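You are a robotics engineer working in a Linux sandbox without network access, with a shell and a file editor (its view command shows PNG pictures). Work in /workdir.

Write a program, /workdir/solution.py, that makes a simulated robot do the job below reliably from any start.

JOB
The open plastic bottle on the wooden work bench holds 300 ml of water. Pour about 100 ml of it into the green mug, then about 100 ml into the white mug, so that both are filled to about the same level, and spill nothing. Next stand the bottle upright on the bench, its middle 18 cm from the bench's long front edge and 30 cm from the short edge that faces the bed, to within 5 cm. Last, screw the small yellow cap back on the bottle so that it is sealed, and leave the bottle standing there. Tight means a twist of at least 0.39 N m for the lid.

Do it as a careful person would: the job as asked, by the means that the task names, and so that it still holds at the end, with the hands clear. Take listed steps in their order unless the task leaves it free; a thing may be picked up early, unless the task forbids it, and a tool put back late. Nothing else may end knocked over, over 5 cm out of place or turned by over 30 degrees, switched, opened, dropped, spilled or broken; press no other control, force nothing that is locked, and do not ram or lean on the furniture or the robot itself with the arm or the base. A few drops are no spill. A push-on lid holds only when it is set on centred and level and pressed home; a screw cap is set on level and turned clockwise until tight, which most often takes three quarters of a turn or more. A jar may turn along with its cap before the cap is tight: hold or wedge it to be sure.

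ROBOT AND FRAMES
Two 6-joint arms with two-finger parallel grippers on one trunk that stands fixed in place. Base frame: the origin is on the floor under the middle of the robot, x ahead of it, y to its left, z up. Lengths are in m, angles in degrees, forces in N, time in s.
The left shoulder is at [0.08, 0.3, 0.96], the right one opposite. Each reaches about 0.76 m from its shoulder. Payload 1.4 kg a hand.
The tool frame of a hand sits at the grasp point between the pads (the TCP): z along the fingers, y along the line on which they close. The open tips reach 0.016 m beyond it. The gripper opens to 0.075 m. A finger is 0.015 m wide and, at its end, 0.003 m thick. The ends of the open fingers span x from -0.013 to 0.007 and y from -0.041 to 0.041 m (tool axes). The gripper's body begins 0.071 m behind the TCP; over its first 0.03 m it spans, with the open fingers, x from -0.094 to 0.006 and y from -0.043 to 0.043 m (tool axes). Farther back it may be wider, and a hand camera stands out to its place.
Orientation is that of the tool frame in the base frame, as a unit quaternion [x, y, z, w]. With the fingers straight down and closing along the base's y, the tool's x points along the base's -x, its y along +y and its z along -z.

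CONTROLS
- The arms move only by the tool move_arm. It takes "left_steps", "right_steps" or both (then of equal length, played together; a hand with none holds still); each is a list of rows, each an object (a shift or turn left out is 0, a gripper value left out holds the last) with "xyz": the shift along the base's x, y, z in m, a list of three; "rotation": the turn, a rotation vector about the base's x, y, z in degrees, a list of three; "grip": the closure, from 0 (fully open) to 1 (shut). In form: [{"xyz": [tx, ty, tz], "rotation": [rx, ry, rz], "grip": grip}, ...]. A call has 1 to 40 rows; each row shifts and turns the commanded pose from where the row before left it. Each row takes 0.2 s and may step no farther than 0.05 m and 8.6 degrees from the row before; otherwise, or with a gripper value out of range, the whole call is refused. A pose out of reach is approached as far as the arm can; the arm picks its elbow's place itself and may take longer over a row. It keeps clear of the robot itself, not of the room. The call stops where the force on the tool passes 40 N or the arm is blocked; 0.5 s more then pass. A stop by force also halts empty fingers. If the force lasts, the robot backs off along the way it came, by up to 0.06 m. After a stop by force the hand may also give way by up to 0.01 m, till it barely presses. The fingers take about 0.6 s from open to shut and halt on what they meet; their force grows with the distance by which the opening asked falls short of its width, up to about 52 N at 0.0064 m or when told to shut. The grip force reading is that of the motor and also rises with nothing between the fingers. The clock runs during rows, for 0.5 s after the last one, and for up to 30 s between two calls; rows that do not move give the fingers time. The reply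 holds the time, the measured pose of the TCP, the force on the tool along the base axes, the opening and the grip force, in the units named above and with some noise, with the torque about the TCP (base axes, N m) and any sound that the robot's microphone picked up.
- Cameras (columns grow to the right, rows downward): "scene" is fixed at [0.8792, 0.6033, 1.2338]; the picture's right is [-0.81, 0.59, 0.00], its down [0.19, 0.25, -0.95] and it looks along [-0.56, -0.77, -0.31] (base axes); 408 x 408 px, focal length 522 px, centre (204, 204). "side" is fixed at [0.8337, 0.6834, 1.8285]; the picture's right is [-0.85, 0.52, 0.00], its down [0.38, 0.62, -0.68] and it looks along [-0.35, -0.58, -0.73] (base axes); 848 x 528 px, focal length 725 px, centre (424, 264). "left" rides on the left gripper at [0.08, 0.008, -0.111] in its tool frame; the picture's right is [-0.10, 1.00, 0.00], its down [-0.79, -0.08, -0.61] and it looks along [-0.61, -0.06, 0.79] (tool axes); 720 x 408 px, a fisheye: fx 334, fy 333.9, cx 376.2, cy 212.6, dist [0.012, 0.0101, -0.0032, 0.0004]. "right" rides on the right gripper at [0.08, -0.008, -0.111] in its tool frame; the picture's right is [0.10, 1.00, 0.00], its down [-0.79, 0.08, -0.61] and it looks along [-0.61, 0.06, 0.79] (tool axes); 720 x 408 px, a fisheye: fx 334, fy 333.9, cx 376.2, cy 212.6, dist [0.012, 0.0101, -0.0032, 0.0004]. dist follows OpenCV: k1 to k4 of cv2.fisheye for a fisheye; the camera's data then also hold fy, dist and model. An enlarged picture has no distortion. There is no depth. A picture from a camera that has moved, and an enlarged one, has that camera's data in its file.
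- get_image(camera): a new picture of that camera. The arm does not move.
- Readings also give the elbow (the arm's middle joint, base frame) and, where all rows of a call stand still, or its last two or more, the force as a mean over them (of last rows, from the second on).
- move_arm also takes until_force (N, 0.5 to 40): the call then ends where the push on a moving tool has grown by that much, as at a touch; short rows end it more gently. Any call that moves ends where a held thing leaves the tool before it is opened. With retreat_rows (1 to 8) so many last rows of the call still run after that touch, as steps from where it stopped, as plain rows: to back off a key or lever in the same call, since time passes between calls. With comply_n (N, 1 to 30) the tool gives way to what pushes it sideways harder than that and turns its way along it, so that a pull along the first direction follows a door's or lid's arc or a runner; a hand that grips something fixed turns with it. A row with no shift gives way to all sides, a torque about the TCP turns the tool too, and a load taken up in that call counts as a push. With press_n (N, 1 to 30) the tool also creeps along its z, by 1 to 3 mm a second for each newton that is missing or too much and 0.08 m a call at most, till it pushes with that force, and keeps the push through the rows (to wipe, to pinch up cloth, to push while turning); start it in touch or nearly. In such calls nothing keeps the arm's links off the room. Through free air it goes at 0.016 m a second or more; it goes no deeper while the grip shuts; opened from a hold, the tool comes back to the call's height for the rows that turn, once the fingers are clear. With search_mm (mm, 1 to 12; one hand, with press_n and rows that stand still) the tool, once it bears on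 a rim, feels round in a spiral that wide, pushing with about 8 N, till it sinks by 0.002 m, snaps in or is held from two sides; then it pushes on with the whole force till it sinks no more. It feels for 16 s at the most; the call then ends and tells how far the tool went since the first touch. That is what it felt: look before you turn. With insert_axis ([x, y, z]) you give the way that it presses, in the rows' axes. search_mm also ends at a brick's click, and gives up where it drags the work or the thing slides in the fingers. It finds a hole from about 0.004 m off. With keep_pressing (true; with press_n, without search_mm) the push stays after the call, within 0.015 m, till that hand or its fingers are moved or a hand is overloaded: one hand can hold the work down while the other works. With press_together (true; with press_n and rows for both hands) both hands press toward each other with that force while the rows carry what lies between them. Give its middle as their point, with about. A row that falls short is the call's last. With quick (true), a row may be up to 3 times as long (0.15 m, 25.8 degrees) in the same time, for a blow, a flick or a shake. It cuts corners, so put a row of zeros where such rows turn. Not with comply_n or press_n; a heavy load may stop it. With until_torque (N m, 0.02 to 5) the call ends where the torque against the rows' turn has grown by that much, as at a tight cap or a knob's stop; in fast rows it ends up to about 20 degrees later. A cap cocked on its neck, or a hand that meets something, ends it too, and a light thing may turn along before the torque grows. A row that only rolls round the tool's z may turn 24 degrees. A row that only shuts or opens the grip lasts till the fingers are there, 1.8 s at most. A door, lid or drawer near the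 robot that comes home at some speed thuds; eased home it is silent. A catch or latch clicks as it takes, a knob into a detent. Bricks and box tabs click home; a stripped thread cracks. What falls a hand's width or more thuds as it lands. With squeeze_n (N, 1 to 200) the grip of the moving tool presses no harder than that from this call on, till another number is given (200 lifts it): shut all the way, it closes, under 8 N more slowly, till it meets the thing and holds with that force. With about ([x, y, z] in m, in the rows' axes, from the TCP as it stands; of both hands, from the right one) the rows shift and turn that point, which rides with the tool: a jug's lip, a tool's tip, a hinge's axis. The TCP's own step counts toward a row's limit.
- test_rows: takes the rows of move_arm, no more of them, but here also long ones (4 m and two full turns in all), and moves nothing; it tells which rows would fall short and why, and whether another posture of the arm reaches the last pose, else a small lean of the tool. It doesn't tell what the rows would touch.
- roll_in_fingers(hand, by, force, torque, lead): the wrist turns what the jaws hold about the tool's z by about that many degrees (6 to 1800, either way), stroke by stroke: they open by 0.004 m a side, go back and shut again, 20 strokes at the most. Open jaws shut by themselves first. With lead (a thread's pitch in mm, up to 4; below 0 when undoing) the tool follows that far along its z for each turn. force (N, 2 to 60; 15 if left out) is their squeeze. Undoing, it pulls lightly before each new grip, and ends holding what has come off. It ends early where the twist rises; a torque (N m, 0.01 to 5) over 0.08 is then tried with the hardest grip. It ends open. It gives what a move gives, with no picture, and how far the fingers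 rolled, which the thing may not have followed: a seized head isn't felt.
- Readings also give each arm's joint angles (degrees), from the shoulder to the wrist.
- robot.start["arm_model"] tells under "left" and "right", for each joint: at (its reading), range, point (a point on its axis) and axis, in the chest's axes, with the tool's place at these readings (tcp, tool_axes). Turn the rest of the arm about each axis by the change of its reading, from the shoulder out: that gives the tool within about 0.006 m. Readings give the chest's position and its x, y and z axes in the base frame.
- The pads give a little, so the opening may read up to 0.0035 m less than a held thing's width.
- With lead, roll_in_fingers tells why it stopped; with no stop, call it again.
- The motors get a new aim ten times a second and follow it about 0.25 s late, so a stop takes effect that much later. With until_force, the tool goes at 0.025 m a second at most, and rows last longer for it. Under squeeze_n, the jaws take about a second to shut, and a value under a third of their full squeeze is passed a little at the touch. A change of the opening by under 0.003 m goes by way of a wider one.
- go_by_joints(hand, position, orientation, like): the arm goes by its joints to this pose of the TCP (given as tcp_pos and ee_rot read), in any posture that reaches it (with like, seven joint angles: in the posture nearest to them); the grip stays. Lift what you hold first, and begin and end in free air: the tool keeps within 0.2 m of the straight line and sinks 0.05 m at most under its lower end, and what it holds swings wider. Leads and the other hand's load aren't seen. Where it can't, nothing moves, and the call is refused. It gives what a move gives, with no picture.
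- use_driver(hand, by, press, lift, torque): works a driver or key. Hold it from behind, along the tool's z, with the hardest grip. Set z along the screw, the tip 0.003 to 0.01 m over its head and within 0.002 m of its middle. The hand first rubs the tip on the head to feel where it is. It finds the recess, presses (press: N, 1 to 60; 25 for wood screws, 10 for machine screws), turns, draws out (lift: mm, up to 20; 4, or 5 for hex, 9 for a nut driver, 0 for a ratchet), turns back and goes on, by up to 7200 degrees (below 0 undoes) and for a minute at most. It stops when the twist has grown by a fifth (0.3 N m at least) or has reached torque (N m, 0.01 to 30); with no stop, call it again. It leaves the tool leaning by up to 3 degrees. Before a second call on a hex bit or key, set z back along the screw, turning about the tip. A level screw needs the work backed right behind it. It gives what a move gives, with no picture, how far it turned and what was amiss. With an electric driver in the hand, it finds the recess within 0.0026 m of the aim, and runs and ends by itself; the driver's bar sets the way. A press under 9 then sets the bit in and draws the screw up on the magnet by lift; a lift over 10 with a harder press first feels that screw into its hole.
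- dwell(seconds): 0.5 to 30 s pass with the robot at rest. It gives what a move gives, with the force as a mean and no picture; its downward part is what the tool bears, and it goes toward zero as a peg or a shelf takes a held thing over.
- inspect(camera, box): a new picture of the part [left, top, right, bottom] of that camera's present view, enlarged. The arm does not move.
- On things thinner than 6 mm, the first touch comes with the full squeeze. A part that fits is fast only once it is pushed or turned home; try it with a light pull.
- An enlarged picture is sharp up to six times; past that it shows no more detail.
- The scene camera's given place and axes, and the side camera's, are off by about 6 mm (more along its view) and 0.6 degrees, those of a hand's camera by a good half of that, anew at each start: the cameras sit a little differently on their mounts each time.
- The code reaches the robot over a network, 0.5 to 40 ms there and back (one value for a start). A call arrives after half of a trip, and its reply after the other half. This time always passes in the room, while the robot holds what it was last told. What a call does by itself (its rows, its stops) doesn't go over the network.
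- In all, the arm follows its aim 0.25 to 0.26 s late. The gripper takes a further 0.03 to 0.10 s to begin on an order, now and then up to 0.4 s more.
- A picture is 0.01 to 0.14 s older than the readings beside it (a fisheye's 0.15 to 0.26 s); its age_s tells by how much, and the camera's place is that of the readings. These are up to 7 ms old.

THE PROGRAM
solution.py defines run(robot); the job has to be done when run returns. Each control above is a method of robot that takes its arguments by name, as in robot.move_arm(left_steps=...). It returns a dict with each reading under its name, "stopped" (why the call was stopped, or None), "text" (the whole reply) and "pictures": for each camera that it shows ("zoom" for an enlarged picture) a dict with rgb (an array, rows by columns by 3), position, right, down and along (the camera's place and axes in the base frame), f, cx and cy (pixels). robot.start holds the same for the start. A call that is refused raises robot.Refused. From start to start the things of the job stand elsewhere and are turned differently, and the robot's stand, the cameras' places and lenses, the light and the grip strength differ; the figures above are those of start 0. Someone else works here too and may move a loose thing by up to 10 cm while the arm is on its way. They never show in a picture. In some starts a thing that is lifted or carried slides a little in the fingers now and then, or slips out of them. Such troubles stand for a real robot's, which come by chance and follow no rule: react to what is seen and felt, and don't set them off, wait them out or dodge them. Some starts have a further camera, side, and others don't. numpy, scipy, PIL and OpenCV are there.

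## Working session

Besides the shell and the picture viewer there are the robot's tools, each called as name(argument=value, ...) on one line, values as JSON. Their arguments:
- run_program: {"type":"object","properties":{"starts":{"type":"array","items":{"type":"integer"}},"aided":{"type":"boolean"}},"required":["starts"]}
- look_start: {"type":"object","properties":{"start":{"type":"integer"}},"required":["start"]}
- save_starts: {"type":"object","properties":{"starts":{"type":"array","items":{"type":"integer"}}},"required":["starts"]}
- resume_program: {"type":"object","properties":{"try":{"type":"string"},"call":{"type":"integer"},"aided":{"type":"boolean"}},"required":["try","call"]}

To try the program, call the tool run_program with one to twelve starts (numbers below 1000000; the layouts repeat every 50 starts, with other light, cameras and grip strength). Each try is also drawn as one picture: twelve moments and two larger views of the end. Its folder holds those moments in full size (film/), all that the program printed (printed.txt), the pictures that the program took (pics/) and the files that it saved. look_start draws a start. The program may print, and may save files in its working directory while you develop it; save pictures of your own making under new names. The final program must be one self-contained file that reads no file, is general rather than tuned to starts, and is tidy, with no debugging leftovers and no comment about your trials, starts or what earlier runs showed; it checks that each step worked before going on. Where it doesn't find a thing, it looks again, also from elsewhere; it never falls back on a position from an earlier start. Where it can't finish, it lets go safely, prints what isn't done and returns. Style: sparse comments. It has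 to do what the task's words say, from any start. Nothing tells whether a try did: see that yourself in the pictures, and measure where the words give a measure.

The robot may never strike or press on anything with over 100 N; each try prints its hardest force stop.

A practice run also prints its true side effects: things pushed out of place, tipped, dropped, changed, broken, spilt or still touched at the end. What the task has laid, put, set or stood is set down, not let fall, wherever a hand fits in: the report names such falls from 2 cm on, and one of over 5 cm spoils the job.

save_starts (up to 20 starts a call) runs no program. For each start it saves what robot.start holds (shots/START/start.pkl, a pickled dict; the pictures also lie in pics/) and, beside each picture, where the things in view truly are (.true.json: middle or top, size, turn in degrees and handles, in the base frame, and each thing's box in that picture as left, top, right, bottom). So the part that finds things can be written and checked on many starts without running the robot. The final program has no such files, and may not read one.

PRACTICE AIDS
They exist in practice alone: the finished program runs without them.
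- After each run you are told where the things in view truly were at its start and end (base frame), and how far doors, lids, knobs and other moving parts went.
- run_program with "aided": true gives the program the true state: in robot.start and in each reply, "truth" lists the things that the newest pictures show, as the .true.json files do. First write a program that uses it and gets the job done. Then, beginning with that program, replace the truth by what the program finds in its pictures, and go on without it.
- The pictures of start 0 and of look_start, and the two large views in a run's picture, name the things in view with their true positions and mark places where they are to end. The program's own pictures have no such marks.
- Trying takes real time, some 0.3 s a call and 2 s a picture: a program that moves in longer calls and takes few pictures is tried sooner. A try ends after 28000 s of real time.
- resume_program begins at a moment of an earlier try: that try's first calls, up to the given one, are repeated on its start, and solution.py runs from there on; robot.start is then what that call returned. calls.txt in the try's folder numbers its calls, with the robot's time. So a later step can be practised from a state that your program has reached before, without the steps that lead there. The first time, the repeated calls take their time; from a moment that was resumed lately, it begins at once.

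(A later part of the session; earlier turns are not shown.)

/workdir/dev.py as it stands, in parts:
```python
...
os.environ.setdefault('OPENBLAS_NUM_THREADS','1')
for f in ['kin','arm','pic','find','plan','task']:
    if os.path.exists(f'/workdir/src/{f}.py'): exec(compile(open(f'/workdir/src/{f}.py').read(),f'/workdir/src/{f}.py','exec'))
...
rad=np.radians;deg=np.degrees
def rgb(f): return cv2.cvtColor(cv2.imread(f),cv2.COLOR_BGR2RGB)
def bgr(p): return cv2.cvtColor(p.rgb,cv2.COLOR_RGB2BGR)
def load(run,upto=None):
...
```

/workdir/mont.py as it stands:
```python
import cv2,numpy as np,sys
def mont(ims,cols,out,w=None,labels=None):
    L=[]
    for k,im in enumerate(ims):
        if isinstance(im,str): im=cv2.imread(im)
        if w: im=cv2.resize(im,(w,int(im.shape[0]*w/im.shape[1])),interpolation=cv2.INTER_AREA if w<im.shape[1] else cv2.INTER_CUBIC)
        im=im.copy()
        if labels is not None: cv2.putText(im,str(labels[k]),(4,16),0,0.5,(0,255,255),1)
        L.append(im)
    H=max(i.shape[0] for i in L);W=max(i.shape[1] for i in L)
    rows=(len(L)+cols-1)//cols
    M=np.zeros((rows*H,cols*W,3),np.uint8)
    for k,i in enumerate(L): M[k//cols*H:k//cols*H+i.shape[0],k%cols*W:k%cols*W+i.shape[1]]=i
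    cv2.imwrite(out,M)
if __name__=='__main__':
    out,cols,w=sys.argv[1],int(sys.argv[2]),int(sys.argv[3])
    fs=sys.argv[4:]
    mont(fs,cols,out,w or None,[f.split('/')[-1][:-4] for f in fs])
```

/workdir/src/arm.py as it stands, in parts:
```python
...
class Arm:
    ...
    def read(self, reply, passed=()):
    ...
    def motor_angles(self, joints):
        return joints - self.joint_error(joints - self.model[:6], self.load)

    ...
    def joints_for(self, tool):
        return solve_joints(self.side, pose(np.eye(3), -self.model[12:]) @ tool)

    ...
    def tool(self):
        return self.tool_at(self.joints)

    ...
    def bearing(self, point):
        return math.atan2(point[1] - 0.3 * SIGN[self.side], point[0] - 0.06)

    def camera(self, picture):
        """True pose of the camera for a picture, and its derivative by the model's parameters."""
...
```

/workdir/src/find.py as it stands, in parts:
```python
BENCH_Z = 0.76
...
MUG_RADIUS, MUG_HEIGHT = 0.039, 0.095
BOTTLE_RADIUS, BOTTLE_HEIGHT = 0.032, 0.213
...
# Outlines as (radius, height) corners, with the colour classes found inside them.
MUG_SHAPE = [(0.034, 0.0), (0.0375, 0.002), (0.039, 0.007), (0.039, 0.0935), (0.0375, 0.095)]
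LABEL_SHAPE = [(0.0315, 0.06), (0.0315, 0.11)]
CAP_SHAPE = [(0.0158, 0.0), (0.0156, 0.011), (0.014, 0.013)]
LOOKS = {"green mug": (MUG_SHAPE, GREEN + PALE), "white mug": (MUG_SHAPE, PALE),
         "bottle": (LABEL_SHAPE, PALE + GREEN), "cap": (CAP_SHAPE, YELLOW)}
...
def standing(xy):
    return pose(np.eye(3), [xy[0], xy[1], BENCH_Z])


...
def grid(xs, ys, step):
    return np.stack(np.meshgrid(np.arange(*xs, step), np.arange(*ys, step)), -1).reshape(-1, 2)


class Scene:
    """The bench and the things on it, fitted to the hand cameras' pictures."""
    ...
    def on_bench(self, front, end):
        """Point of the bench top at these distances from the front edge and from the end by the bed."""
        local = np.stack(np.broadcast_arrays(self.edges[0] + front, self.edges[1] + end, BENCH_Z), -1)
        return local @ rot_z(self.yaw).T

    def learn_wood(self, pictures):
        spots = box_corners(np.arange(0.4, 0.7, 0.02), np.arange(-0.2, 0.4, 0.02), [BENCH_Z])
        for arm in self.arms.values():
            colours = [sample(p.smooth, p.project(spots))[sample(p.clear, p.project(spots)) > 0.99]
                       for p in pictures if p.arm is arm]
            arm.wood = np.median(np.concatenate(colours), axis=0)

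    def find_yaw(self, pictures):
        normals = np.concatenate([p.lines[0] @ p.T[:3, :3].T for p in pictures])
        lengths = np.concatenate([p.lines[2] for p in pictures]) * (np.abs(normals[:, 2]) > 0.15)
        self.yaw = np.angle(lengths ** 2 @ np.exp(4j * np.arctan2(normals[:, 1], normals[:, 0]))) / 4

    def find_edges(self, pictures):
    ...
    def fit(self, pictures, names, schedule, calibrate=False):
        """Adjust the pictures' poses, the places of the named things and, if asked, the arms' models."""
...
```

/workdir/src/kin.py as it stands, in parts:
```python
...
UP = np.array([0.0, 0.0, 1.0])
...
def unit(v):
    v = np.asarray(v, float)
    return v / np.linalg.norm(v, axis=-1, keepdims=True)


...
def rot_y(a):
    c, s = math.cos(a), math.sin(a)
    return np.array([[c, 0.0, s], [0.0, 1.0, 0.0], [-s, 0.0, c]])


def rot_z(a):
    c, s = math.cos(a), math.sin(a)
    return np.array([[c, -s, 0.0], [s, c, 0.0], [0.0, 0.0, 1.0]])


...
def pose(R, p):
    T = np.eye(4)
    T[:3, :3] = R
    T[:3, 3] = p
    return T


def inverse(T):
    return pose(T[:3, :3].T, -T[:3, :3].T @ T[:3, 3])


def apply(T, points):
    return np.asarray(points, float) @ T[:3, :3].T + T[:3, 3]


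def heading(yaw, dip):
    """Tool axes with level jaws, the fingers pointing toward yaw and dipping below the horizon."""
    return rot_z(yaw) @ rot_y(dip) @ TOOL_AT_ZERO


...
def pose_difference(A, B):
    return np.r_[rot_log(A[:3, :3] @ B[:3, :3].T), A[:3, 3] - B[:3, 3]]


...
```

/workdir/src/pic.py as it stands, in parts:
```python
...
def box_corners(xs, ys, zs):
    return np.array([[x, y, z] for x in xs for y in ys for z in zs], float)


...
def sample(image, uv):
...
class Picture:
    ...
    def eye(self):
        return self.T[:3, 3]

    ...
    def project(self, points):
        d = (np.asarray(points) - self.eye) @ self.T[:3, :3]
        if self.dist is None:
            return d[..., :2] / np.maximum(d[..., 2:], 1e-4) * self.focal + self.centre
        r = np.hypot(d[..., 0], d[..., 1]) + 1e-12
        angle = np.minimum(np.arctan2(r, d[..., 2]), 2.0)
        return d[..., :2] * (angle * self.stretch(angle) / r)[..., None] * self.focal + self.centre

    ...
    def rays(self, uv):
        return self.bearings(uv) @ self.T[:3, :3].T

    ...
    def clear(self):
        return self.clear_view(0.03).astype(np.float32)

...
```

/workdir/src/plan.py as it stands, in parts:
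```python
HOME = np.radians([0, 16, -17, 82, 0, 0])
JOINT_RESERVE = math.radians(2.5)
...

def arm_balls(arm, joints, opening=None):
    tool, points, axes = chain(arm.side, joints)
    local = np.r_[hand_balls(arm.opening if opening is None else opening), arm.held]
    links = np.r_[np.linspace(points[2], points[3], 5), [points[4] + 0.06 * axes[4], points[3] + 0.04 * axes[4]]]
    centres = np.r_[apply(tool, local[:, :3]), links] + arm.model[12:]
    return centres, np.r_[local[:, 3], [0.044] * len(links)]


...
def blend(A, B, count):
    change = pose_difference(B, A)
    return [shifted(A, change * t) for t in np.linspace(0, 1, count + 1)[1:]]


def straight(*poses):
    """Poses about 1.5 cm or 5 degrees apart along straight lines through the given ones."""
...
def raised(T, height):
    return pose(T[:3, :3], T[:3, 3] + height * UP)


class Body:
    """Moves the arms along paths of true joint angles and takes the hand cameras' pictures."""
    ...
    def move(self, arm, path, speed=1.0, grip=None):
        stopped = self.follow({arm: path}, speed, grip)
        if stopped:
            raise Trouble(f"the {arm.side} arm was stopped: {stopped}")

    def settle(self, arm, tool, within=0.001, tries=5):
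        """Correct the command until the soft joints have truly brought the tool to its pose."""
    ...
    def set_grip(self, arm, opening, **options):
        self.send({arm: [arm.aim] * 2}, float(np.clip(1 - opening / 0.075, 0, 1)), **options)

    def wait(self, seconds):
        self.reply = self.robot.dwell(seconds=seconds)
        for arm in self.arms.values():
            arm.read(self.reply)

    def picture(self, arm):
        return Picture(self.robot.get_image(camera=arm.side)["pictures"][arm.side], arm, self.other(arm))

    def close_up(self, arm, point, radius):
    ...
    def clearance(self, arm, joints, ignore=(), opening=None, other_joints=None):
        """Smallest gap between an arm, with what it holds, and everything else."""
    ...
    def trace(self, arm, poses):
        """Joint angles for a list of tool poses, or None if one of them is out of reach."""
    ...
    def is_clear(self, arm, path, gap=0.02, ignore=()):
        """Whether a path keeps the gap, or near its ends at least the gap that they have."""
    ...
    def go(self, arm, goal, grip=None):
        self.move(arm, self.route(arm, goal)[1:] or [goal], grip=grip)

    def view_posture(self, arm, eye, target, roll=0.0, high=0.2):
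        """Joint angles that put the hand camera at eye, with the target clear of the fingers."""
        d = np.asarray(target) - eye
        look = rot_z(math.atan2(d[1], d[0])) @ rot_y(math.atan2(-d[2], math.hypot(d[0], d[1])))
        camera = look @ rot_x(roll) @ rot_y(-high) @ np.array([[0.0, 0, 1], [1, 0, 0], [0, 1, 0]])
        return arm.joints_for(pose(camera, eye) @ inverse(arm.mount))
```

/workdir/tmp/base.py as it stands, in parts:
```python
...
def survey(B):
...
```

```bash
cd /workdir && cat > tmp/t4.py <<'EOF'
exec(open('dev.py').read())
KEY={'green mug':'green','white mug':'white','bottle':'bottle','cap':'cap'}
arms,P,truth,L=load('runs/007_start10')
S=Scene(arms);Q=P[:18]+P[18::2];S.learn_wood(P[:18]);S.find_yaw(Q)
S.fit(Q,[],[60,60,40,40,30,20,20,10,10,5,5,3],True);S.find_edges(Q)
for n in LOOKS: S.place[n]=truth[KEY[n]]['xy']
S.yaw=0;S.frozen=[*LOOKS,'yaw'];print(S.fit(Q,list(LOOKS),[12,12,8,8,5,5,3,3,3],True))
for a,b in zip(P[18::2],P[19::2]):
    b.T=a.T.copy();print(deg(pose_difference(a.T,a.arm.camera(a)[0])[:3]),1000*pose_difference(a.T,a.arm.camera(a)[0])[3:],a.eye)
    # zoom vs fisheye convention
    v,u=np.mgrid[:720,:720];uv=np.dstack([u,v]).astype(float)
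    w=sample(a.rgb.astype(np.float32),a.project(b.eye+b.rays(uv)))
    k=b.focal[0]/334
    g1=cv2.GaussianBlur(w.mean(2),(0,0),k);g2=cv2.GaussianBlur(b.rgb.astype(np.float32).mean(2),(0,0),k*1.3)
    M=np.eye(2,3,dtype=np.float32);cc,M=cv2.findTransformECC(g1,g2,M,cv2.MOTION_AFFINE)
    print('   zoom',k,cc,(M@[360,360,1]-360)/k,M[0,0],M[1,1])
print(truth)
for k,(n,kw,o) in enumerate(L):
    no=o.get('notes',{})
    if 'tool' in no: last=no['tool'];hist=globals().setdefault('hist',[]);hist.append(last)
    if 'want' in no:
        s=kw['camera'];print([ (1000*np.linalg.norm(pose_difference(no['want'],h[s])[3:])).round(1) for h in hist[-8:]]);hist.clear()
pickle.dump((arms,P,truth,S),open('/tmp/r7.pkl','wb'))
EOF
python3 tmp/t4.py
```

```text
{'green mug': array([10.479, 13.646]), 'white mug': array([12.417, 14.979]), 'bottle': array([ 7.   , 14.271]), 'cap': array([ 7.312, 16.688])}
[-0.001 -0.023  0.019] [ 0.16  -0.329  0.003] [ 0.365 -0.078  0.889]
   zoom 1.6991017964071857 0.8265840087464734 [0.27  0.153] 0.99874866 1.0001879
[-0.041 -0.     0.   ] [-0.068 -0.089 -0.461] [ 0.413 -0.042  0.959]
   zoom 5.533233532934132 0.9751248280248825 [0.392 0.258] 0.993698 1.0013673
[-0.01  -0.017  0.014] [ 0.163 -0.218  0.077] [ 0.37  -0.074  0.851]
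   zoom 4.188323353293414 0.9865399238565244 [0.305 0.146] 0.9995124 1.0016806
[ 0.038 -0.038  0.014] [ 0.216 -0.148  0.49 ] [ 0.359 -0.265  0.952]
   zoom 3.0101796407185626 0.9933386317708897 [0.157 0.282] 0.9981991 0.99788785
[-0.03  -0.033 -0.026] [-0.177  0.094 -0.386] [ 0.482 -0.246  1.012]
   zoom 3.611377245508982 0.99172701718492 [0.168 0.296] 1.0001416 0.99917233
[-0.028  0.016 -0.02 ] [-0.305  0.225 -0.244] [0.265 0.267 0.847]
   zoom 2.56377245508982 0.9958137476155703 [ 0.124 -0.027] 0.9995401 1.0022444
{'bottle': {'name': 'water bottle', 'centre': [0.563, 0.071, 0.866], 'size': [0.064, 0.064, 0.213], 'yaw': -37.0, 'tilt': 0, 'foot_top_z': [0.76, 0.973], 'xy': array([0.563, 0.071])}, 'green': {'name': 'mug', 'centre': [0.477, 0.252, 0.807], 'size': [0.116, 0.078, 0.095], 'yaw': 98.0, 'tilt': 0, 'foot_top_z': [0.76, 0.855], 'handles': [[0.469, 0.305, 0.815]], 'xy': array([0.48 , 0.233])}, 'white': {'name': 'mug', 'centre': [0.571, -0.222, 0.807], 'size': [0.116, 0.078, 0.095], 'yaw': 59.0, 'tilt': 0, 'foot_top_z': [0.76, 0.855], 'handles': [[0.599, -0.176, 0.815]], 'xy': array([ 0.561, -0.238])}, 'bench': {'name': 'front of the bench', 'top': [0.46, 0.4, 0.76], 'size': [1.4, 0.24], 'yaw': -90.0}, 'cap': {'name': 'lid', 'centre': [0.69, 0.03, 0.766], 'size': [0.032, 0.032, 0.013], 'yaw': -90.0, 'tilt': 0, 'foot_top_z': [0.76, 0.773], 'xy': array([0.69, 0.03])}}
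[np.float64(5.8), np.float64(1.4), np.float64(1.3), np.float64(0.5), np.float64(1.6), np.float64(1.6), np.float64(1.7), np.float64(1.8)]
[np.float64(2.7), np.float64(0.8), np.float64(0.8), np.float64(1.4), np.float64(1.2), np.float64(1.3), np.float64(1.3), np.float64(1.3)]
[np.float64(7.2), np.float64(1.1), np.float64(1.1), np.float64(1.3), np.float64(1.6), np.float64(1.5), np.float64(0.9), np.float64(0.9)]
[np.float64(8.6), np.float64(0.2), np.float64(0.2)]
[np.float64(2.7), np.float64(0.6), np.float64(1.5), np.float64(1.4), np.float64(1.4), np.float64(0.7), np.float64(0.8), np.float64(0.8)]
[np.float64(5.8), np.float64(0.9), np.float64(1.7), np.float64(1.3), np.float64(3.3), np.float64(2.4), np.float64(0.7), np.float64(0.8)]
```

```bash
cd /workdir && cat >> dev.py <<'EOF'
def rect(p,T,rs,zs,ppm=4000,grid=0.01):
    """picture rectified on the tangent-silhouette surface of a solid of revolution with pose T"""
    e=apply(inverse(T),p.eye);D=math.hypot(*e[:2]);t=np.r_[e[:2]/D,0];s=np.cross(UP,t)
    r,z=np.meshgrid(np.arange(rs[0],rs[1],1/ppm),np.arange(zs[1],zs[0],-1/ppm))
    X=(r*np.sqrt(1-(r/D)**2))[...,None]*s+(r*r/D)[...,None]*t+z[...,None]*UP
    im=sample(bgr(p),p.project(apply(T,X))).copy()
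    im=(255*(im/np.percentile(im,99.5)).clip(0,1)**0.9).astype(np.uint8)
    for zz in np.arange(math.ceil(zs[0]/grid)*grid,zs[1],grid):
        y=int(round((zs[1]-zz)*ppm));cv2.line(im,(0,y),(14,y),(0,255,255));cv2.line(im,(im.shape[1]-14,y),(im.shape[1],y),(0,255,255));cv2.putText(im,f'{zz*1000:.0f}',(15,y+4),0,0.4,(0,255,255))
    for rr in np.arange(math.ceil(rs[0]/grid)*grid,rs[1],grid):
        x=int(round((rr-rs[0])*ppm));cv2.line(im,(x,0),(x,10),(0,255,255));cv2.line(im,(x,im.shape[0]-10),(x,im.shape[0]),(0,255,255));cv2.putText(im,f'{rr*1000:.0f}',(x-8,24),0,0.35,(0,255,255))
    return im
EOF
cat > tmp/t5.py <<'EOF'
exec(open('dev.py').read())
arms,P,truth,S=pickle.load(open('/tmp/r7.pkl','rb'))
T=standing(truth['bottle']['xy'])
a=rect(P[19],T,(-.045,.045),(-.01,.225),4000)
b=rect(P[21],T,(-.028,.028),(.165,.22),16000,0.002)
H=max(a.shape[0],b.shape[0])
cv2.imwrite('tmp/m.png',np.hstack([np.pad(x,((0,H-x.shape[0]),(0,0),(0,0))) for x in (a,b)]))
EOF
python3 tmp/t5.py
```

```text
(no output)
```

View /workdir/tmp/m.png

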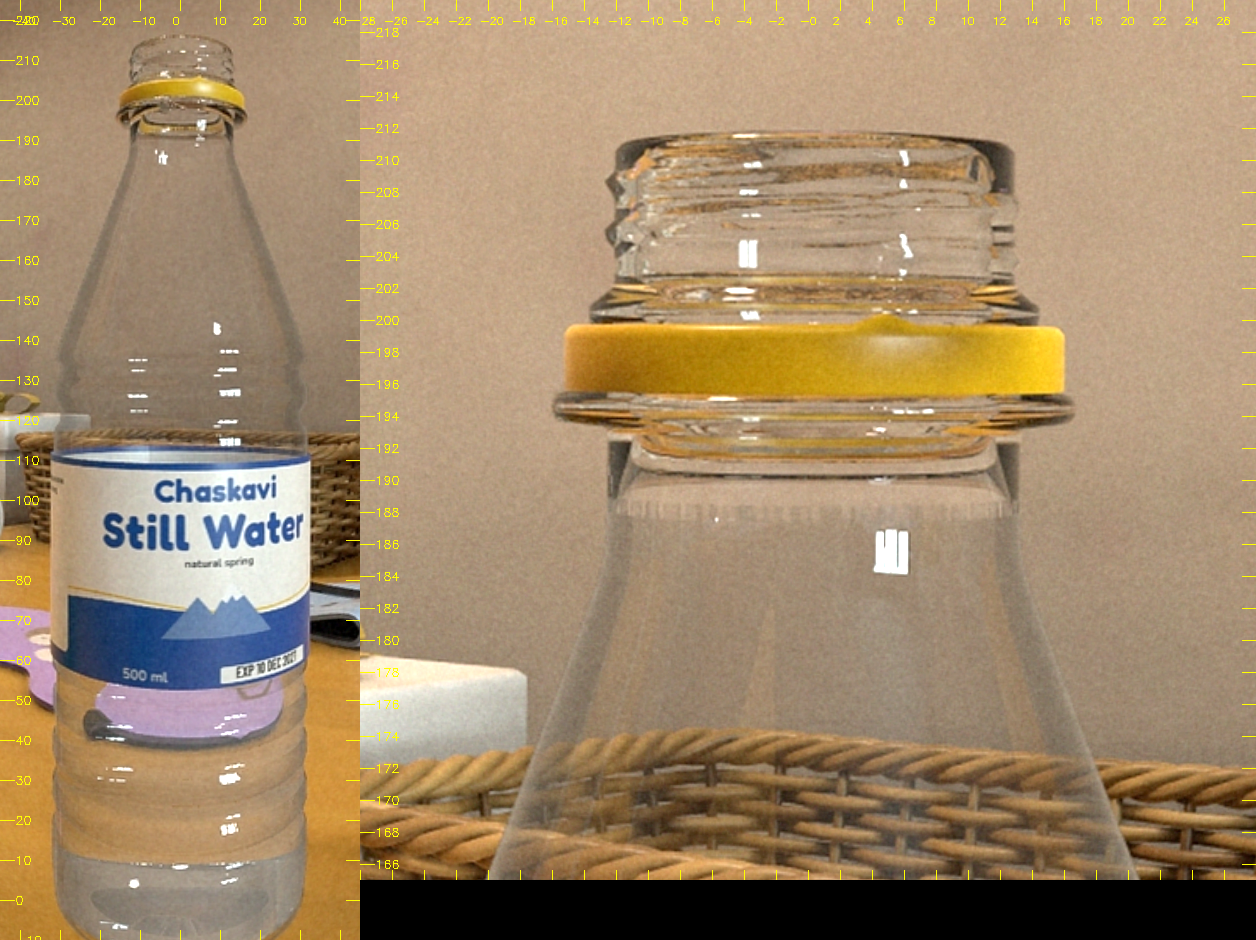

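```bash
cd /workdir && cat lay.py
cat > tmp/t5.py <<'EOF'
exec(open('dev.py').read())
arms,P,truth,S=pickle.load(open('/tmp/r7.pkl','rb'))
a=rect(P[29],standing(truth['green']['xy']),(-.08,.08),(-.02,.105),4000)
b=rect(P[19],standing(truth['cap']['xy']),(-.025,.025),(-.012,.025),12000,0.002)
H=max(a.shape[0],b.shape[0])
cv2.imwrite('tmp/m.png',np.hstack([np.pad(x,((0,H-x.shape[0]),(0,0),(0,0))) for x in (a,b)]))
EOF
python3 tmp/t5.py
```

```text
import pickle,json,glob,os,numpy as np
for i in sorted(int(x) for x in os.listdir('shots')):
    s=pickle.load(open(f'shots/{i}/start.pkl','rb'))
    t=json.load(open(f'shots/{i}/pics/000_scene.true.json'))['things']
    o=f'{i:3d} '+('S' if 'side' in s['pictures'] else '-')
    for x in t:
        n=x['name']
        if n=='water bottle': o+=f" B{x['centre']}{x['size'][0::2]}"
        elif n=='mug': o+=f" M{x['centre'][:2]}{x['size'][1:]}y{x['yaw']:.0f}"
        elif n=='lid': o+=f" L{x['centre']}t{x['tilt']}"
        elif n=='front of the bench': o+=f" T{x['top']}{x['yaw']}"
    print(o.replace(', ',','))
```

View /workdir/tmp/m.png

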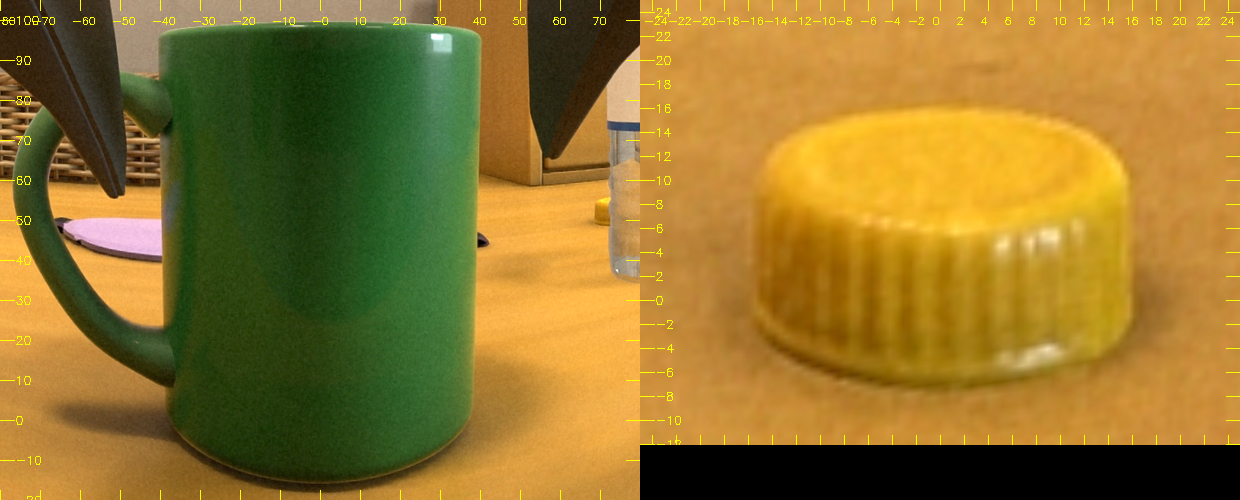

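```bash
cd /workdir && cat > src/ways.py <<'EOF'


GRIP_HEIGHT = 0.092
MOUTH_RADIUS = 0.012
# Balls (height, radius) that cover the bottle.
BOTTLE_BALLS = np.array([(0.027, 0.037), (0.06, 0.035), (0.093, 0.035), (0.126, 0.034), (0.162, 0.025), (0.198, 0.02)])
POUR_TILTS = np.radians([90, 70, 80, 55, 0, 20, 40, 95])


def moved(T, shift):
    return pose(T[:3, :3], T[:3, 3] + shift)


def yaw_of(T):
    """The way a hand with level jaws points."""
    return math.atan2(-T[0, 1], T[1, 1])


def bottle_grip(xy, yaw, dip):
    beyond = 0.024 - 0.055 * dip
    return pose(heading(yaw, dip), standing(xy)[:3, 3] + rot_z(yaw) @ [beyond, 0, GRIP_HEIGHT])


def backed_off(T, distance, height=0.0):
    return moved(T, rot_z(yaw_of(T)) @ [-distance, 0, height])


def squared_up(hold):
    """A held thing's pose in the tool frame, turned about its own axis so that x follows the fingers."""
    z = hold[:3, 2]
    y = unit(np.cross(z, UP))
    return pose(np.c_[np.cross(y, z), y, z], hold[:3, 3])


def bottle_balls(hold):
    return np.c_[apply(hold, BOTTLE_BALLS[:, :1] * UP), BOTTLE_BALLS[:, 1]]


class PourWay:
    """How the bottle tips toward a mug: which way, with the hand on which side, and how high."""

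    def __init__(self, mug, azimuth, spin, height):
        self.mug, self.azimuth, self.spin, self.height = mug, azimuth, spin, height

    def bottle(self, tilt):
        lip, waist = np.array([MOUTH_RADIUS, 0, BOTTLE_HEIGHT]), GRIP_HEIGHT * UP
        x = -0.008 - (rot_y(max(tilt, math.radians(55))) @ (lip - waist) + rot_y(tilt) @ waist)[0]
        z = max(MUG_HEIGHT + self.height - (rot_y(tilt) @ lip)[2], 0.02 + BOTTLE_RADIUS * math.sin(tilt))
        return standing(self.mug) @ pose(rot_z(self.azimuth), 0 * UP) @ pose(rot_y(tilt) @ rot_z(self.spin), [x, 0, z])


class Planner:
    """Chooses grips, ways and viewpoints that are in reach and clear."""

    def __init__(self, body):
        self.body, self.scene = body, body.scene

    def room(self, arm, poses, ignore, opening=None, least=0.0):
        """Joint reserve and gap along some poses, or None where one of them is out of reach or blocked."""
        path, reserve, gap = [], math.pi, 1.0
        for T in poses:
            path.append(arm.joints_for(T))
            reserve = min(reserve, self.body.reserve(arm, path[-1]))
            if reserve < JOINT_RESERVE + 0.03:
                return None
        for joints in path:
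            gap = min(gap, self.body.clearance(arm, joints, (*ignore, "other arm"), opening))
            if gap < least:
                return None
        return reserve, gap

    def bottle_grips(self, arm, xy, hold=None):
        """Tool poses round a bottle standing at xy, the best first; hold keeps the present grip."""
        options = []
        for turn in np.radians(np.arange(-90, 91, 10)):
            yaw = arm.bearing(xy) + turn
            grips = ([bottle_grip(xy, yaw, dip) for dip in np.radians([16, 23])] if hold is None else
                     [standing(xy) @ pose(rot_z(yaw), 0 * UP) @ inverse(hold)])
            for rank, T in enumerate(grips):
                room = self.room(arm, [T, backed_off(T, 0.075, 0.02), raised(T, 0.03)], ["bottle"], 0.075, 0.006)
                if room:
                    options.append((min(room[0], 0.25) + 10 * min(room[1], 0.03) - 0.05 * abs(turn) - 0.03 * rank, T))
        return [T for _, T in sorted(options, key=lambda option: -option[0])]

    def pour_ways(self, arm, name, hold):
        """Ways to pour into a mug with their merits, the best first."""
        options, held = [], arm.held
        arm.held = bottle_balls(hold)
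        for azimuth in np.radians(np.arange(0, 360, 10)):
            for spin in np.radians([-90, -75, -60, -45, 45, 60, 75, 90]):
                for height in (0.022, 0.034):
                    way = PourWay(self.scene.place[name], azimuth, spin, height)
                    room = self.room(arm, (way.bottle(t) @ inverse(hold) for t in POUR_TILTS), ["bottle"], 0.064, 0.007)
                    if room:
                        options.append((min(room[0], 0.25) + 15 * min(room[1], 0.018) - 10 * height, way))
        arm.held = held
        return sorted(options, key=lambda option: -option[0])

    def carry(self, arm, goal, ignore=()):
        """A clear path that keeps the hand as level as it is, as low and direct as may be."""
        start = arm.tool
        middle = blend(start, goal, 2)[0]
        options = [(lift, shift) for lift in (0.0, 0.05, 0.11, 0.15) for shift in grid((-0.15, 0.16), (-0.15, 0.16), 0.05)]
        for lift, shift in sorted(options, key=lambda option: 1.5 * option[0] + np.linalg.norm(option[1])):
            level = max(min(start[2, 3], goal[2, 3]) + lift, start[2, 3], goal[2, 3])
            vias = [raised(T, level - T[2, 3]) for T in (start, moved(middle, [*shift, 0]), goal)]
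            path = self.body.trace(arm, straight(start, *vias, goal))
            if path and self.body.is_clear(arm, path, 0.018, ignore):
                return path
        return None
EOF
sed -i "s/\['kin','arm','pic','find','plan','task'\]/['kin','arm','pic','find','plan','ways','see','task']/" dev.py
cat > tmp/fake.py <<'EOF'
import json
def layout(i):
    o={}
    for f in glob.glob(f'shots/{i}/pics/*.true.json'):
        for x in json.load(open(f))['things']:
            if x['name']=='mug':
                n='green mug' if x['centre'][1]>0 else 'white mug';o[n]=np.array(x['centre'][:2])-0.019*rot_z(rad(x['yaw']))[:2,0];o[n+'h']=rad(x['yaw'])
            elif x['name']=='water bottle': o['bottle']=np.array(x['centre'][:2])
            elif x['name']=='lid': o['cap']=np.array(x['centre'][:2])
            elif x['name']=='front of the bench': o['edges']=np.array(x['top'][:2])-[.13,.75]
    if 'edges' not in o and 'cap' in o: o['edges']=o['cap']-[.36,.38]
    if 'cap' not in o and 'edges' in o: o['cap']=o['edges']+[.36,.38]
    return o
class FakeRobot:
    start=pickle.load(open('shots/0/start.pkl','rb'))
def fake(i):
    B=Body(FakeRobot());o=layout(i);S=B.scene
    if len(o)<7: return None
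    S.edges=o['edges']
    for n in LOOKS: S.place[n]=o[n]
    for n in list(LOOKS)[:2]: S.handle[n]=o[n+'h']
    r=np.random.default_rng(i)
    for a in B.arms.values(): a.model[3:6]=rad(r.normal(0,2.2,3));a.q=HOME.copy()
    return B
def put(a,q): a.q=a.motor_angles(q);a.aim=a.q.copy()
EOF
cat > tmp/t6.py <<'EOF'
exec(open('dev.py').read());exec(open('tmp/fake.py').read())
t=time.time()
for i in range(50):
    B=fake(i)
    if B is None: print(i,'incomplete');continue
    PL=Planner(B);S=B.scene;o=f'{i:2d}'
    hold=squared_up(inverse(bottle_grip((0,0),0,rad(16)))@standing((0,0)))
    for s,a in B.arms.items():
        o+=f" | {s[0]} g{len(PL.bottle_grips(a,S.place['bottle'])):2d} G{len(PL.bottle_grips(a,S.on_bench(.18,.3)[:2])):2d}"
        for n in list(LOOKS)[:2]:
            w=PL.pour_ways(a,n,hold);o+=f' {n[0]}{len(w):3d}'+(f'({w[0][0]:.2f} {deg(w[0][1].azimuth):3.0f} {deg(w[0][1].spin):3.0f} {w[0][1].height*1000:.0f})' if w else ' '*17)
    print(o)
print(time.time()-t)
EOF
python3 tmp/t6.py
```

```text
 0 | l g20 G18 g 17(0.06  70 -45 34) w 13(0.06 250  45 34) | r g20 G24 g 12(0.06  90 -45 34) w 18(0.06 280  45 34)
 1 | l g20 G30 g  5(0.06  70 -45 34) w 23(0.06 250  45 34) | r g18 G19 g 12(0.06 150 -45 34) w 11(0.06 310  45 34)
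 2 | l g16 G21 g 11(0.06  40 -45 34) w  4(0.05 220  45 34) | r g13 G14 g 16(0.06 350  45 34) w 16(0.06  90 -45 34)
 3 | l g26 G21 g 16(0.06 280  45 34) w  0                  | r g28 G25 g 10(0.06 340  45 34) w 21(0.06 340  45 34)
 4 | l g26 G28 g  9(0.06 280  45 34) w  8(0.04  30 -60 34) | r g20 G24 g  6(0.06 120 -45 34) w 17(0.06 310  45 34)
 5 | l g23 G24 g  7(0.06 260  45 34) w 26(0.06  20 -45 34) | r g13 G22 g  1(0.06 150 -45 34) w 16(0.06 320  45 34)
 6 | l g24 G24 g 17(0.06  80 -45 34) w  0                  | r g21 G23 g  0                  w 30(0.06 330  45 34)
 7 | l g20 G22 g 16(0.06  50 -45 34) w 26(0.06 250  45 34) | r g21 G22 g 15(0.06 110 -45 34) w 14(0.06 310  45 34)
 8 | l g22 G22 g 19(0.06  60 -45 34) w  8(0.04   0 -60 34) | r g20 G24 g 19(0.06 350  45 34) w 19(0.06 310  45 34)
 9 | l g19 G20 g 17(0.06 260  45 34) w  4(0.04  20 -60 34) | r g23 G24 g  6(0.06  10  45 34) w 39(0.06  70 -45 34)
10 | l g18 G26 g 26(0.06  80 -45 34) w  0                  | r g25 G26 g 12(0.04 340  60 34) w 35(0.06 330  45 34)
11 | l g22 G22 g 15(0.06 270  45 34) w 15(0.06 240  45 34) | r g23 G18 g  2(0.04  90 -60 34) w 11(0.06 290  45 34)
12 | l g26 G30 g 18(0.06  90 -45 34) w 13(0.06 230  45 34) | r g18 G22 g  3(0.04 130 -60 34) w 13(0.06 290  45 34)
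13 | l g16 G14 g 26(0.06 280  45 34) w  5(0.04 230  60 34) | r g14 G16 g 14(0.06 310  45 34) w 21(0.06  40 -45 34)
14 | l g14 G18 g 15(0.06 250  45 34) w  3(0.04  20 -60 34) | r g14 G21 g 10(0.06  10  45 34) w 20(0.06  80 -45 34)
15 | l g16 G18 g 38(0.06 300  45 34) w  6(0.04  30 -60 34) | r g16 G21 g 13(0.06 350  45 34) w 33(0.06 290  45 34)
16 | l g23 G29 g 29(0.06  70 -45 34) w 21(0.06 240  45 34) | r g24 G23 g 13(0.06 330  45 34) w 17(0.06 320  45 34)
17 | l g18 G20 g 10(0.06 270  45 34) w  1(0.02 230  60 34) | r g22 G22 g  8(0.06 120 -45 34) w 19(0.06  70 -45 34)
18 | l g19 G22 g 17(0.06 280  45 34) w 23(0.06 250  45 34) | r g22 G20 g  2(0.04   0  60 34) w  9(0.06 300  45 34)
19 | l g24 G29 g 36(0.06  80 -45 34) w  8(0.06  10 -45 34) | r g24 G21 g  0                  w 33(0.06  80 -45 34)
20 | l g16 G18 g 29(0.06 280  45 34) w  2(0.04 220  60 34) | r g12 G21 g 14(0.06 320  45 34) w 20(0.06  60 -45 34)
21 | l g24 G23 g 38(0.06  90 -45 34) w  1(0.04  30 -60 34) | r g25 G18 g  0                  w 26(0.06 100 -45 34)
22 | l g20 G28 g  6(0.06 270  45 34) w 20(0.06 250  45 34) | r g20 G27 g  6(0.06 120 -45 34) w 31(0.06 100 -45 34)
23 | l g24 G26 g 15(0.06  50 -45 34) w  0                  | r g20 G21 g 21(0.06 340  45 34) w 18(0.06 270  45 34)
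24 | l g20 G22 g 23(0.06  70 -45 34) w 31(0.06   0 -45 34) | r g21 G20 g 11(0.04 110 -60 34) w 23(0.06 330  45 34)
25 | l g21 G25 g 17(0.06  40 -45 34) w  8(0.06 230  45 34) | r g15 G16 g  0                  w 25(0.06  80 -45 34)
26 | l g15 G19 g  3(0.02  70 -60 34) w 20(0.06 220  45 34) | r g17 G17 g 18(0.06 140 -45 34) w 10(0.06 310  45 34)
27 | l g26 G30 g  4(0.06  80 -45 34) w  0                  | r g22 G26 g 12(0.06 150 -45 34) w 38(0.06 320  45 34)
28 | l g24 G23 g 28(0.06  30 -45 34) w 21(0.06  40 -45 34) | r g24 G22 g  6(0.04 130 -60 34) w 21(0.06 330  45 34)
29 | l g14 G18 g 38(0.06  40 -45 34) w  0                  | r g22 G24 g 28(0.06 130 -45 34) w 37(0.06  50 -45 34)
30 | l g12 G19 g 19(0.06 250  45 34) w 20(0.06 350 -45 34) | r g18 G21 g 12(0.06 130 -45 34) w 13(0.06 280  45 34)
31 | l g24 G26 g 11(0.06 260  45 34) w  8(0.04  20 -60 34) | r g19 G21 g 16(0.06 130 -45 34) w 32(0.06 100 -45 34)
32 | l g20 G18 g  3(0.01 240  45 34) w  4(0.06 270  45 34) | r g15 G17 g 16(0.06  90 -45 34) w 16(0.06 110 -45 34)
33 | l g18 G22 g 25(0.06  70 -45 34) w 24(0.06   0 -45 34) | r g24 G23 g 19(0.06 120 -45 34) w 21(0.06 300  45 34)
34 | l g22 G24 g  9(0.06 260  45 34) w  8(0.06 240  45 34) | r g19 G20 g 12(0.06 130 -45 34) w 10(0.06 100 -45 34)
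35 | l g20 G27 g 18(0.06 290  45 34) w 12(0.04  50 -60 34) | r g18 G25 g  0                  w 36(0.06  60 -45 34)
36 | l g26 G24 g 13(0.06  70 -45 34) w  1(-0.12 230  60 34) | r g21 G24 g 14(0.06 110 -45 34) w 19(0.06 100 -45 34)
37 | l g21 G22 g  5(0.04 240  45 34) w  0                  | r g17 G17 g  8(0.06 150 -45 34) w 11(0.06 100 -45 34)
38 | l g21 G24 g 40(0.06 260  45 34) w 15(0.06  20 -45 34) | r g19 G19 g 10(0.04 330  60 34) w 27(0.06 110 -45 34)
39 | l g20 G22 g 25(0.06 290  45 34) w 25(0.06 270  45 34) | r g14 G14 g  4(0.04 340  60 34) w 30(0.06 120 -45 34)
40 | l g26 G24 g 21(0.06  60 -45 34) w  8(0.04 250  60 34) | r g24 G22 g 11(0.06 130 -45 34) w 16(0.06 330  45 34)
41 | l g18 G22 g 26(0.06  20 -45 34) w 13(0.06 240  45 34) | r g18 G24 g 30(0.06  90 -45 34) w 15(0.06 280  45 34)
42 | l g14 G16 g 41(0.06 240  45 34) w  7(0.04 250  60 34) | r g19 G26 g 30(0.06 140 -45 34) w 20(0.06 320  45 34)
43 | l g22 G22 g  9(0.06  60 -45 34) w 17(0.06 250  45 34) | r g15 G23 g 21(0.06  90 -45 34) w 16(0.06 310  45 34)
44 | l g22 G26 g 18(0.06 260  45 34) w  0                  | r g25 G26 g  3(0.04 120 -60 34) w 35(0.06  50 -45 34)
45 | l g20 G24 g 19(0.06   0 -45 34) w 13(0.06 210  45 34) | r g18 G21 g 28(0.06  80 -45 34) w  5(0.06 290  45 34)
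46 | l g16 G20 g 16(0.06  60 -45 34) w  4(0.06 220  45 34) | r g21 G19 g  8(0.06   0  45 34) w 12(0.06  90 -45 34)
47 | l g22 G30 g 28(0.06  90 -45 34) w  6(0.06 230  45 34) | r g26 G20 g  2(0.03 340  60 34) w 10(0.06  90 -45 34)
48 | l g22 G24 g 27(0.06 290  45 34) w  6(0.06 350 -45 34) | r g26 G22 g  2(-0.03 340  60 34) w 15(0.06 300  45 34)
49 | l g26 G29 g 17(0.06 290  45 34) w  6(0.04  20 -60 34) | r g20 G22 g  7(0.06 130 -45 34) w 27(0.06  90 -45 34)
26.40602970123291
```

```bash
cd /workdir && python3 - <<'EOF'
s=open('src/ways.py').read()
s=s.replace("for height in (0.022, 0.034):","for height in (0.03, 0.042, 0.054):").replace("15 * min(room[1], 0.018) - 10 * height","12 * min(room[1], 0.018) - 7 * height")
s+='''
    def viewpoint(self, arm, target, marks, elevations, distances, busy=()):
        """A posture from which the hand camera sees the marks, clear of the other arm in the busy postures."""
        body, other = self.body, self.body.other(arm)
        busy = [*busy, other.joints]
        centres, radii = (np.concatenate(part) for part in zip(*[arm_balls(other, q, carried=False) for q in busy]))
        best = (0.0, None)
        for rank, elevation in enumerate(np.radians(elevations)):
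            for distance in distances:
                for turn in np.radians(np.arange(-120, 121, 15)):
                    eye = target - distance * (rot_z(arm.bearing(target) + turn) @ rot_y(elevation))[:, 0]
                    sight = np.linspace(marks, [eye] * len(marks), 20)
                    free = (np.linalg.norm(sight[:, :, None] - centres, axis=3) > radii).all((0, 2)).mean()
                    for roll, high in ((0.0, 0.2), (0.0, 0.38), (-0.9, 0.25), (0.9, 0.25), (-1.7, 0.2), (1.7, 0.2)):
                        merit = 2 * free - 0.1 * rank - distance - 0.02 * abs(roll) - 0.03 * abs(turn)
                        joints = body.view_posture(arm, eye, target, roll, high) if merit > best[0] else None
                        if body.reserve(arm, joints) > 0.08 and all(
                                body.clearance(arm, joints, other_joints=q) > 0.02 for q in busy):
                            best = (merit, joints)
        return best[1]
'''
open('src/ways.py','w').write(s)
s=open('src/plan.py').read()
s=s.replace("def arm_balls(arm, joints, opening=None):","def arm_balls(arm, joints, opening=None, carried=True):").replace("opening), arm.held]","opening), arm.held[:len(arm.held) * carried]]")
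open('src/plan.py','w').write(s)
s=open('src/find.py').read()
s=s.replace("MUG_SHAPE = [(0.034, 0.0), (0.0375, 0.002), (0.039, 0.007), (0.039, 0.0935), (0.0375, 0.095)]","MUG_SHAPE = [(0.0365, 0.0), (0.038, 0.002), (0.0392, 0.0938), (0.038, 0.095)]").replace("[(0.0315, 0.06), (0.0315, 0.11)]","[(0.032, 0.062), (0.032, 0.111)]")
open('src/find.py','w').write(s)
EOF
cat > build.sh <<'EOF'
#!/bin/bash
cd /workdir; cat src/kin.py src/arm.py src/pic.py src/find.py src/plan.py src/ways.py $(ls src/see.py src/task.py 2>/dev/null) src/devlog.py "$@" > solution.py; python3 -m py_compile solution.py
EOF
cat > tmp/exp4.py <<'EOF'
def main(robot):
    B=Body(robot);arms=B.arms;S=B.scene;PL=Planner(B)
    survey(B)
    a=arms['left'];o=arms['right'];name='green mug'
    B.go(o,HOME)
    T=PL.bottle_grips(a,S.place['bottle'])[0];pre=backed_off(T,0.075,0.02)
    B.go(a,a.joints_for(pre));B.settle(a,pre);B.picture(a)
    B.move(a,B.trace(a,straight(pre,backed_off(T,0.04))),0.5);B.settle(a,backed_off(T,0.04));B.picture(a)
    B.move(a,B.trace(a,straight(a.tool,T)),0.3);B.settle(a,T);B.picture(a)
    X=np.r_[S.place['bottle'],BENCH_Z+0.08];B.close_up(a,X,0.05)
    hold=squared_up(inverse(a.tool)@standing(S.place['bottle']));Xt=apply(inverse(a.tool),X)
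    B.set_grip(a,0);print(B.reply['text'][:300]);B.close_up(a,X,0.05)
    a.held=bottle_balls(hold);a.load=(0.32,apply(hold,0.06*UP));del S.place['bottle']
    B.move(a,B.trace(a,straight(a.tool,raised(T,0.025))),0.3);print('lift',a.tool[2,3]-T[2,3],a.opening,a.squeeze);B.settle(a,raised(T,0.025),0.002);B.close_up(a,apply(a.tool,Xt),0.05)
    way=PL.pour_ways(a,name,hold)[0][1];print(np.degrees([way.azimuth,way.spin]),way.height)
    at=lambda d:way.bottle(math.radians(d))@inverse(hold)
    B.move(a,PL.carry(a,at(0)),0.6)
    M=np.r_[S.place[name],BENCH_Z+0.08]
    q=PL.viewpoint(o,M,M+box_corners((-.02,.02),(-.02,.02),(0.015,)),(65,58,50),(0.2,0.25,0.3),[a.joints_for(at(d)) for d in (0,30,60,75,90)])
    B.go(o,q);B.picture(o);B.close_up(o,M,0.065)
    B.move(a,B.trace(a,[at(d) for d in range(0,61,4)]),0.6)
    for d in (60,66,69,72,75,78,80,82,84,86,88,90,94):
        B.move(a,[a.joints_for(at(d))],0.15);t1=B.reply['text'];B.settle(a,at(d),0.0015,3)
        B.close_up(o,M,0.065);B.wait(4);B.close_up(o,M,0.065)
        Tb=a.tool@hold;print(d,round(math.degrees(math.acos(Tb[2,2])),2),B.reply['time'],a.force,[(x['centre'],x['tilt']) for x in B.reply.get('truth',[]) if x['name']=='water bottle'],apply(Tb,0.1065*UP),B.reply.get('sound'))
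        if d in (60,80,90): B.picture(a);B.close_up(a,apply(a.tool,Xt),0.05)
    print(B.reply.keys())
EOF
./build.sh tmp/base.py tmp/exp4.py
```

```text
(no output)
```

run_program(starts=[10], aided=true)

```text
start 10: the program crashed; ended at 74 s after 54 calls; force stops 0; side effects: water bottle is still touched; picture: runs/008_start10/film.png
truly, at the start (base frame, m): water bottle middle [0.563, 0.071, 0.866], turned -37.0 degrees; mug middle [0.477, 0.252, 0.807], turned 98.0 degrees; mug middle [0.571, -0.222, 0.807], turned 59.0 degrees; front of the bench top [0.46, 0.4, 0.76], turned -90.0 degrees; purple sleep mask middle [0.701, 0.23, 0.763], its own corners [[0.669, 0.305, 0.763], [0.641, 0.174, 0.763], [0.728, 0.158, 0.763], [0.755, 0.285, 0.763]], 91% lying open; purple sleep mask middle [0.696, 0.5, 0.763], its own corners [[0.64, 0.56, 0.763], [0.659, 0.428, 0.763], [0.746, 0.441, 0.763], [0.728, 0.57, 0.763]], 91% lying open; lid middle [0.69, 0.03, 0.766], turned -90.0 degrees
truly, at the end (base frame, m): water bottle middle [0.398, 0.152, 0.871], turned -9.0 degrees; mug middle [0.477, 0.252, 0.807], turned 98.0 degrees; mug middle [0.571, -0.222, 0.807], turned 59.0 degrees; front of the bench top [0.46, 0.4, 0.76], turned -90.0 degrees; purple sleep mask middle [0.701, 0.23, 0.763], its own corners [[0.669, 0.305, 0.763], [0.641, 0.174, 0.763], [0.728, 0.158, 0.763], [0.755, 0.285, 0.763]], 91% lying open; lid middle [0.69, 0.03, 0.766], turned -90.0 degrees; blue sleep mask middle [0.848, 0.167, 0.768], its own corners [[0.897, 0.169, 0.763], [0.897, 0.169, 0.768], [0.812, 0.19, 0.768], [0.812, 0.191, 0.763]], 46% lying open
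truly, parts that move: right bench drawer slides from 0 (shut) to 390 (open) mm: 0 at the start, 0 to 0 on the way, 0 at the end
[np.float64(0.87), np.float64(0.85), np.float64(0.65), np.float64(0.47)]
[0.4808 0.2359] [ 0.5626 -0.2408] [0.5653 0.0699] [0.691  0.0278]
time: 65.0
left_tcp_pos: [0.5783, 0.0655, 0.845]
left_ee_rot: [0.173, 0.783, -0.124, 0.584]
left_ft_force: [0.5, -0.1, 0.5]
left_mean force: [1.38, -0.9, 0.03]
left_wrist_torque: [0.01, -0.01, -0.01]
left_grip_width: 0.0536
left_grasp_force: 51.8
left_joint angles: [24.3, 42.2, 0.0, 113.9, -49.4, 89
lift 0.0006173167155225645 0.0536 51.3
[ 50. -45.] 0.042
Traceback (most recent call last):
  File "solution.py", line 1023, in run
    try: main(robot)
         ~~~~^^^^^^^
  File "solution.py", line 1057, in main
    B.go(o,q);B.picture(o);B.close_up(o,M,0.065)
    ~~~~^^^^^
  File "solution.py", line 854, in go
    self.move(arm, self.route(arm, goal)[1:] or [goal], grip=grip)
                   ~~~~~~~~~~^^^^^^^^^^^
  File "solution.py", line 836, in route
    lifts = [[q] + [j for j in (arm.joints_for(raised(arm.tool_at(q), h)) for h in (0.06, 0.12, 0.2))
                               ^^^^^^^^^^^^^^^^^^^^^^^^^^^^^^^^^^^^^^^^^^^^^^^^^^^^^^^^^^^^^^^^^^^^^^
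  File "solution.py", line 836, in <genexpr>
    lifts = [[q] + [j for j in (arm.joints_for(raised(arm.tool_at(q), h)) for h in (0.06, 0.12, 0.2))
                                                      ~~~~~~~~~~~^^^
  File "solution.py", line 192, in tool_at
    return pose(np.eye(3), self.model[12:]) @ forward(self.side, joints)
                                              ~~~~~~~^^^^^^^^^^^^^^^^^^^
  File "solution.py", line 99, in forward
    return chain(side, q)[0]
           ~~~~~^^^^^^^^^
  File "solution.py", line 84, in chain
    R1 = rot_z(q[0])
               ~^^^
TypeError: 'NoneType' object is not subscriptable
```

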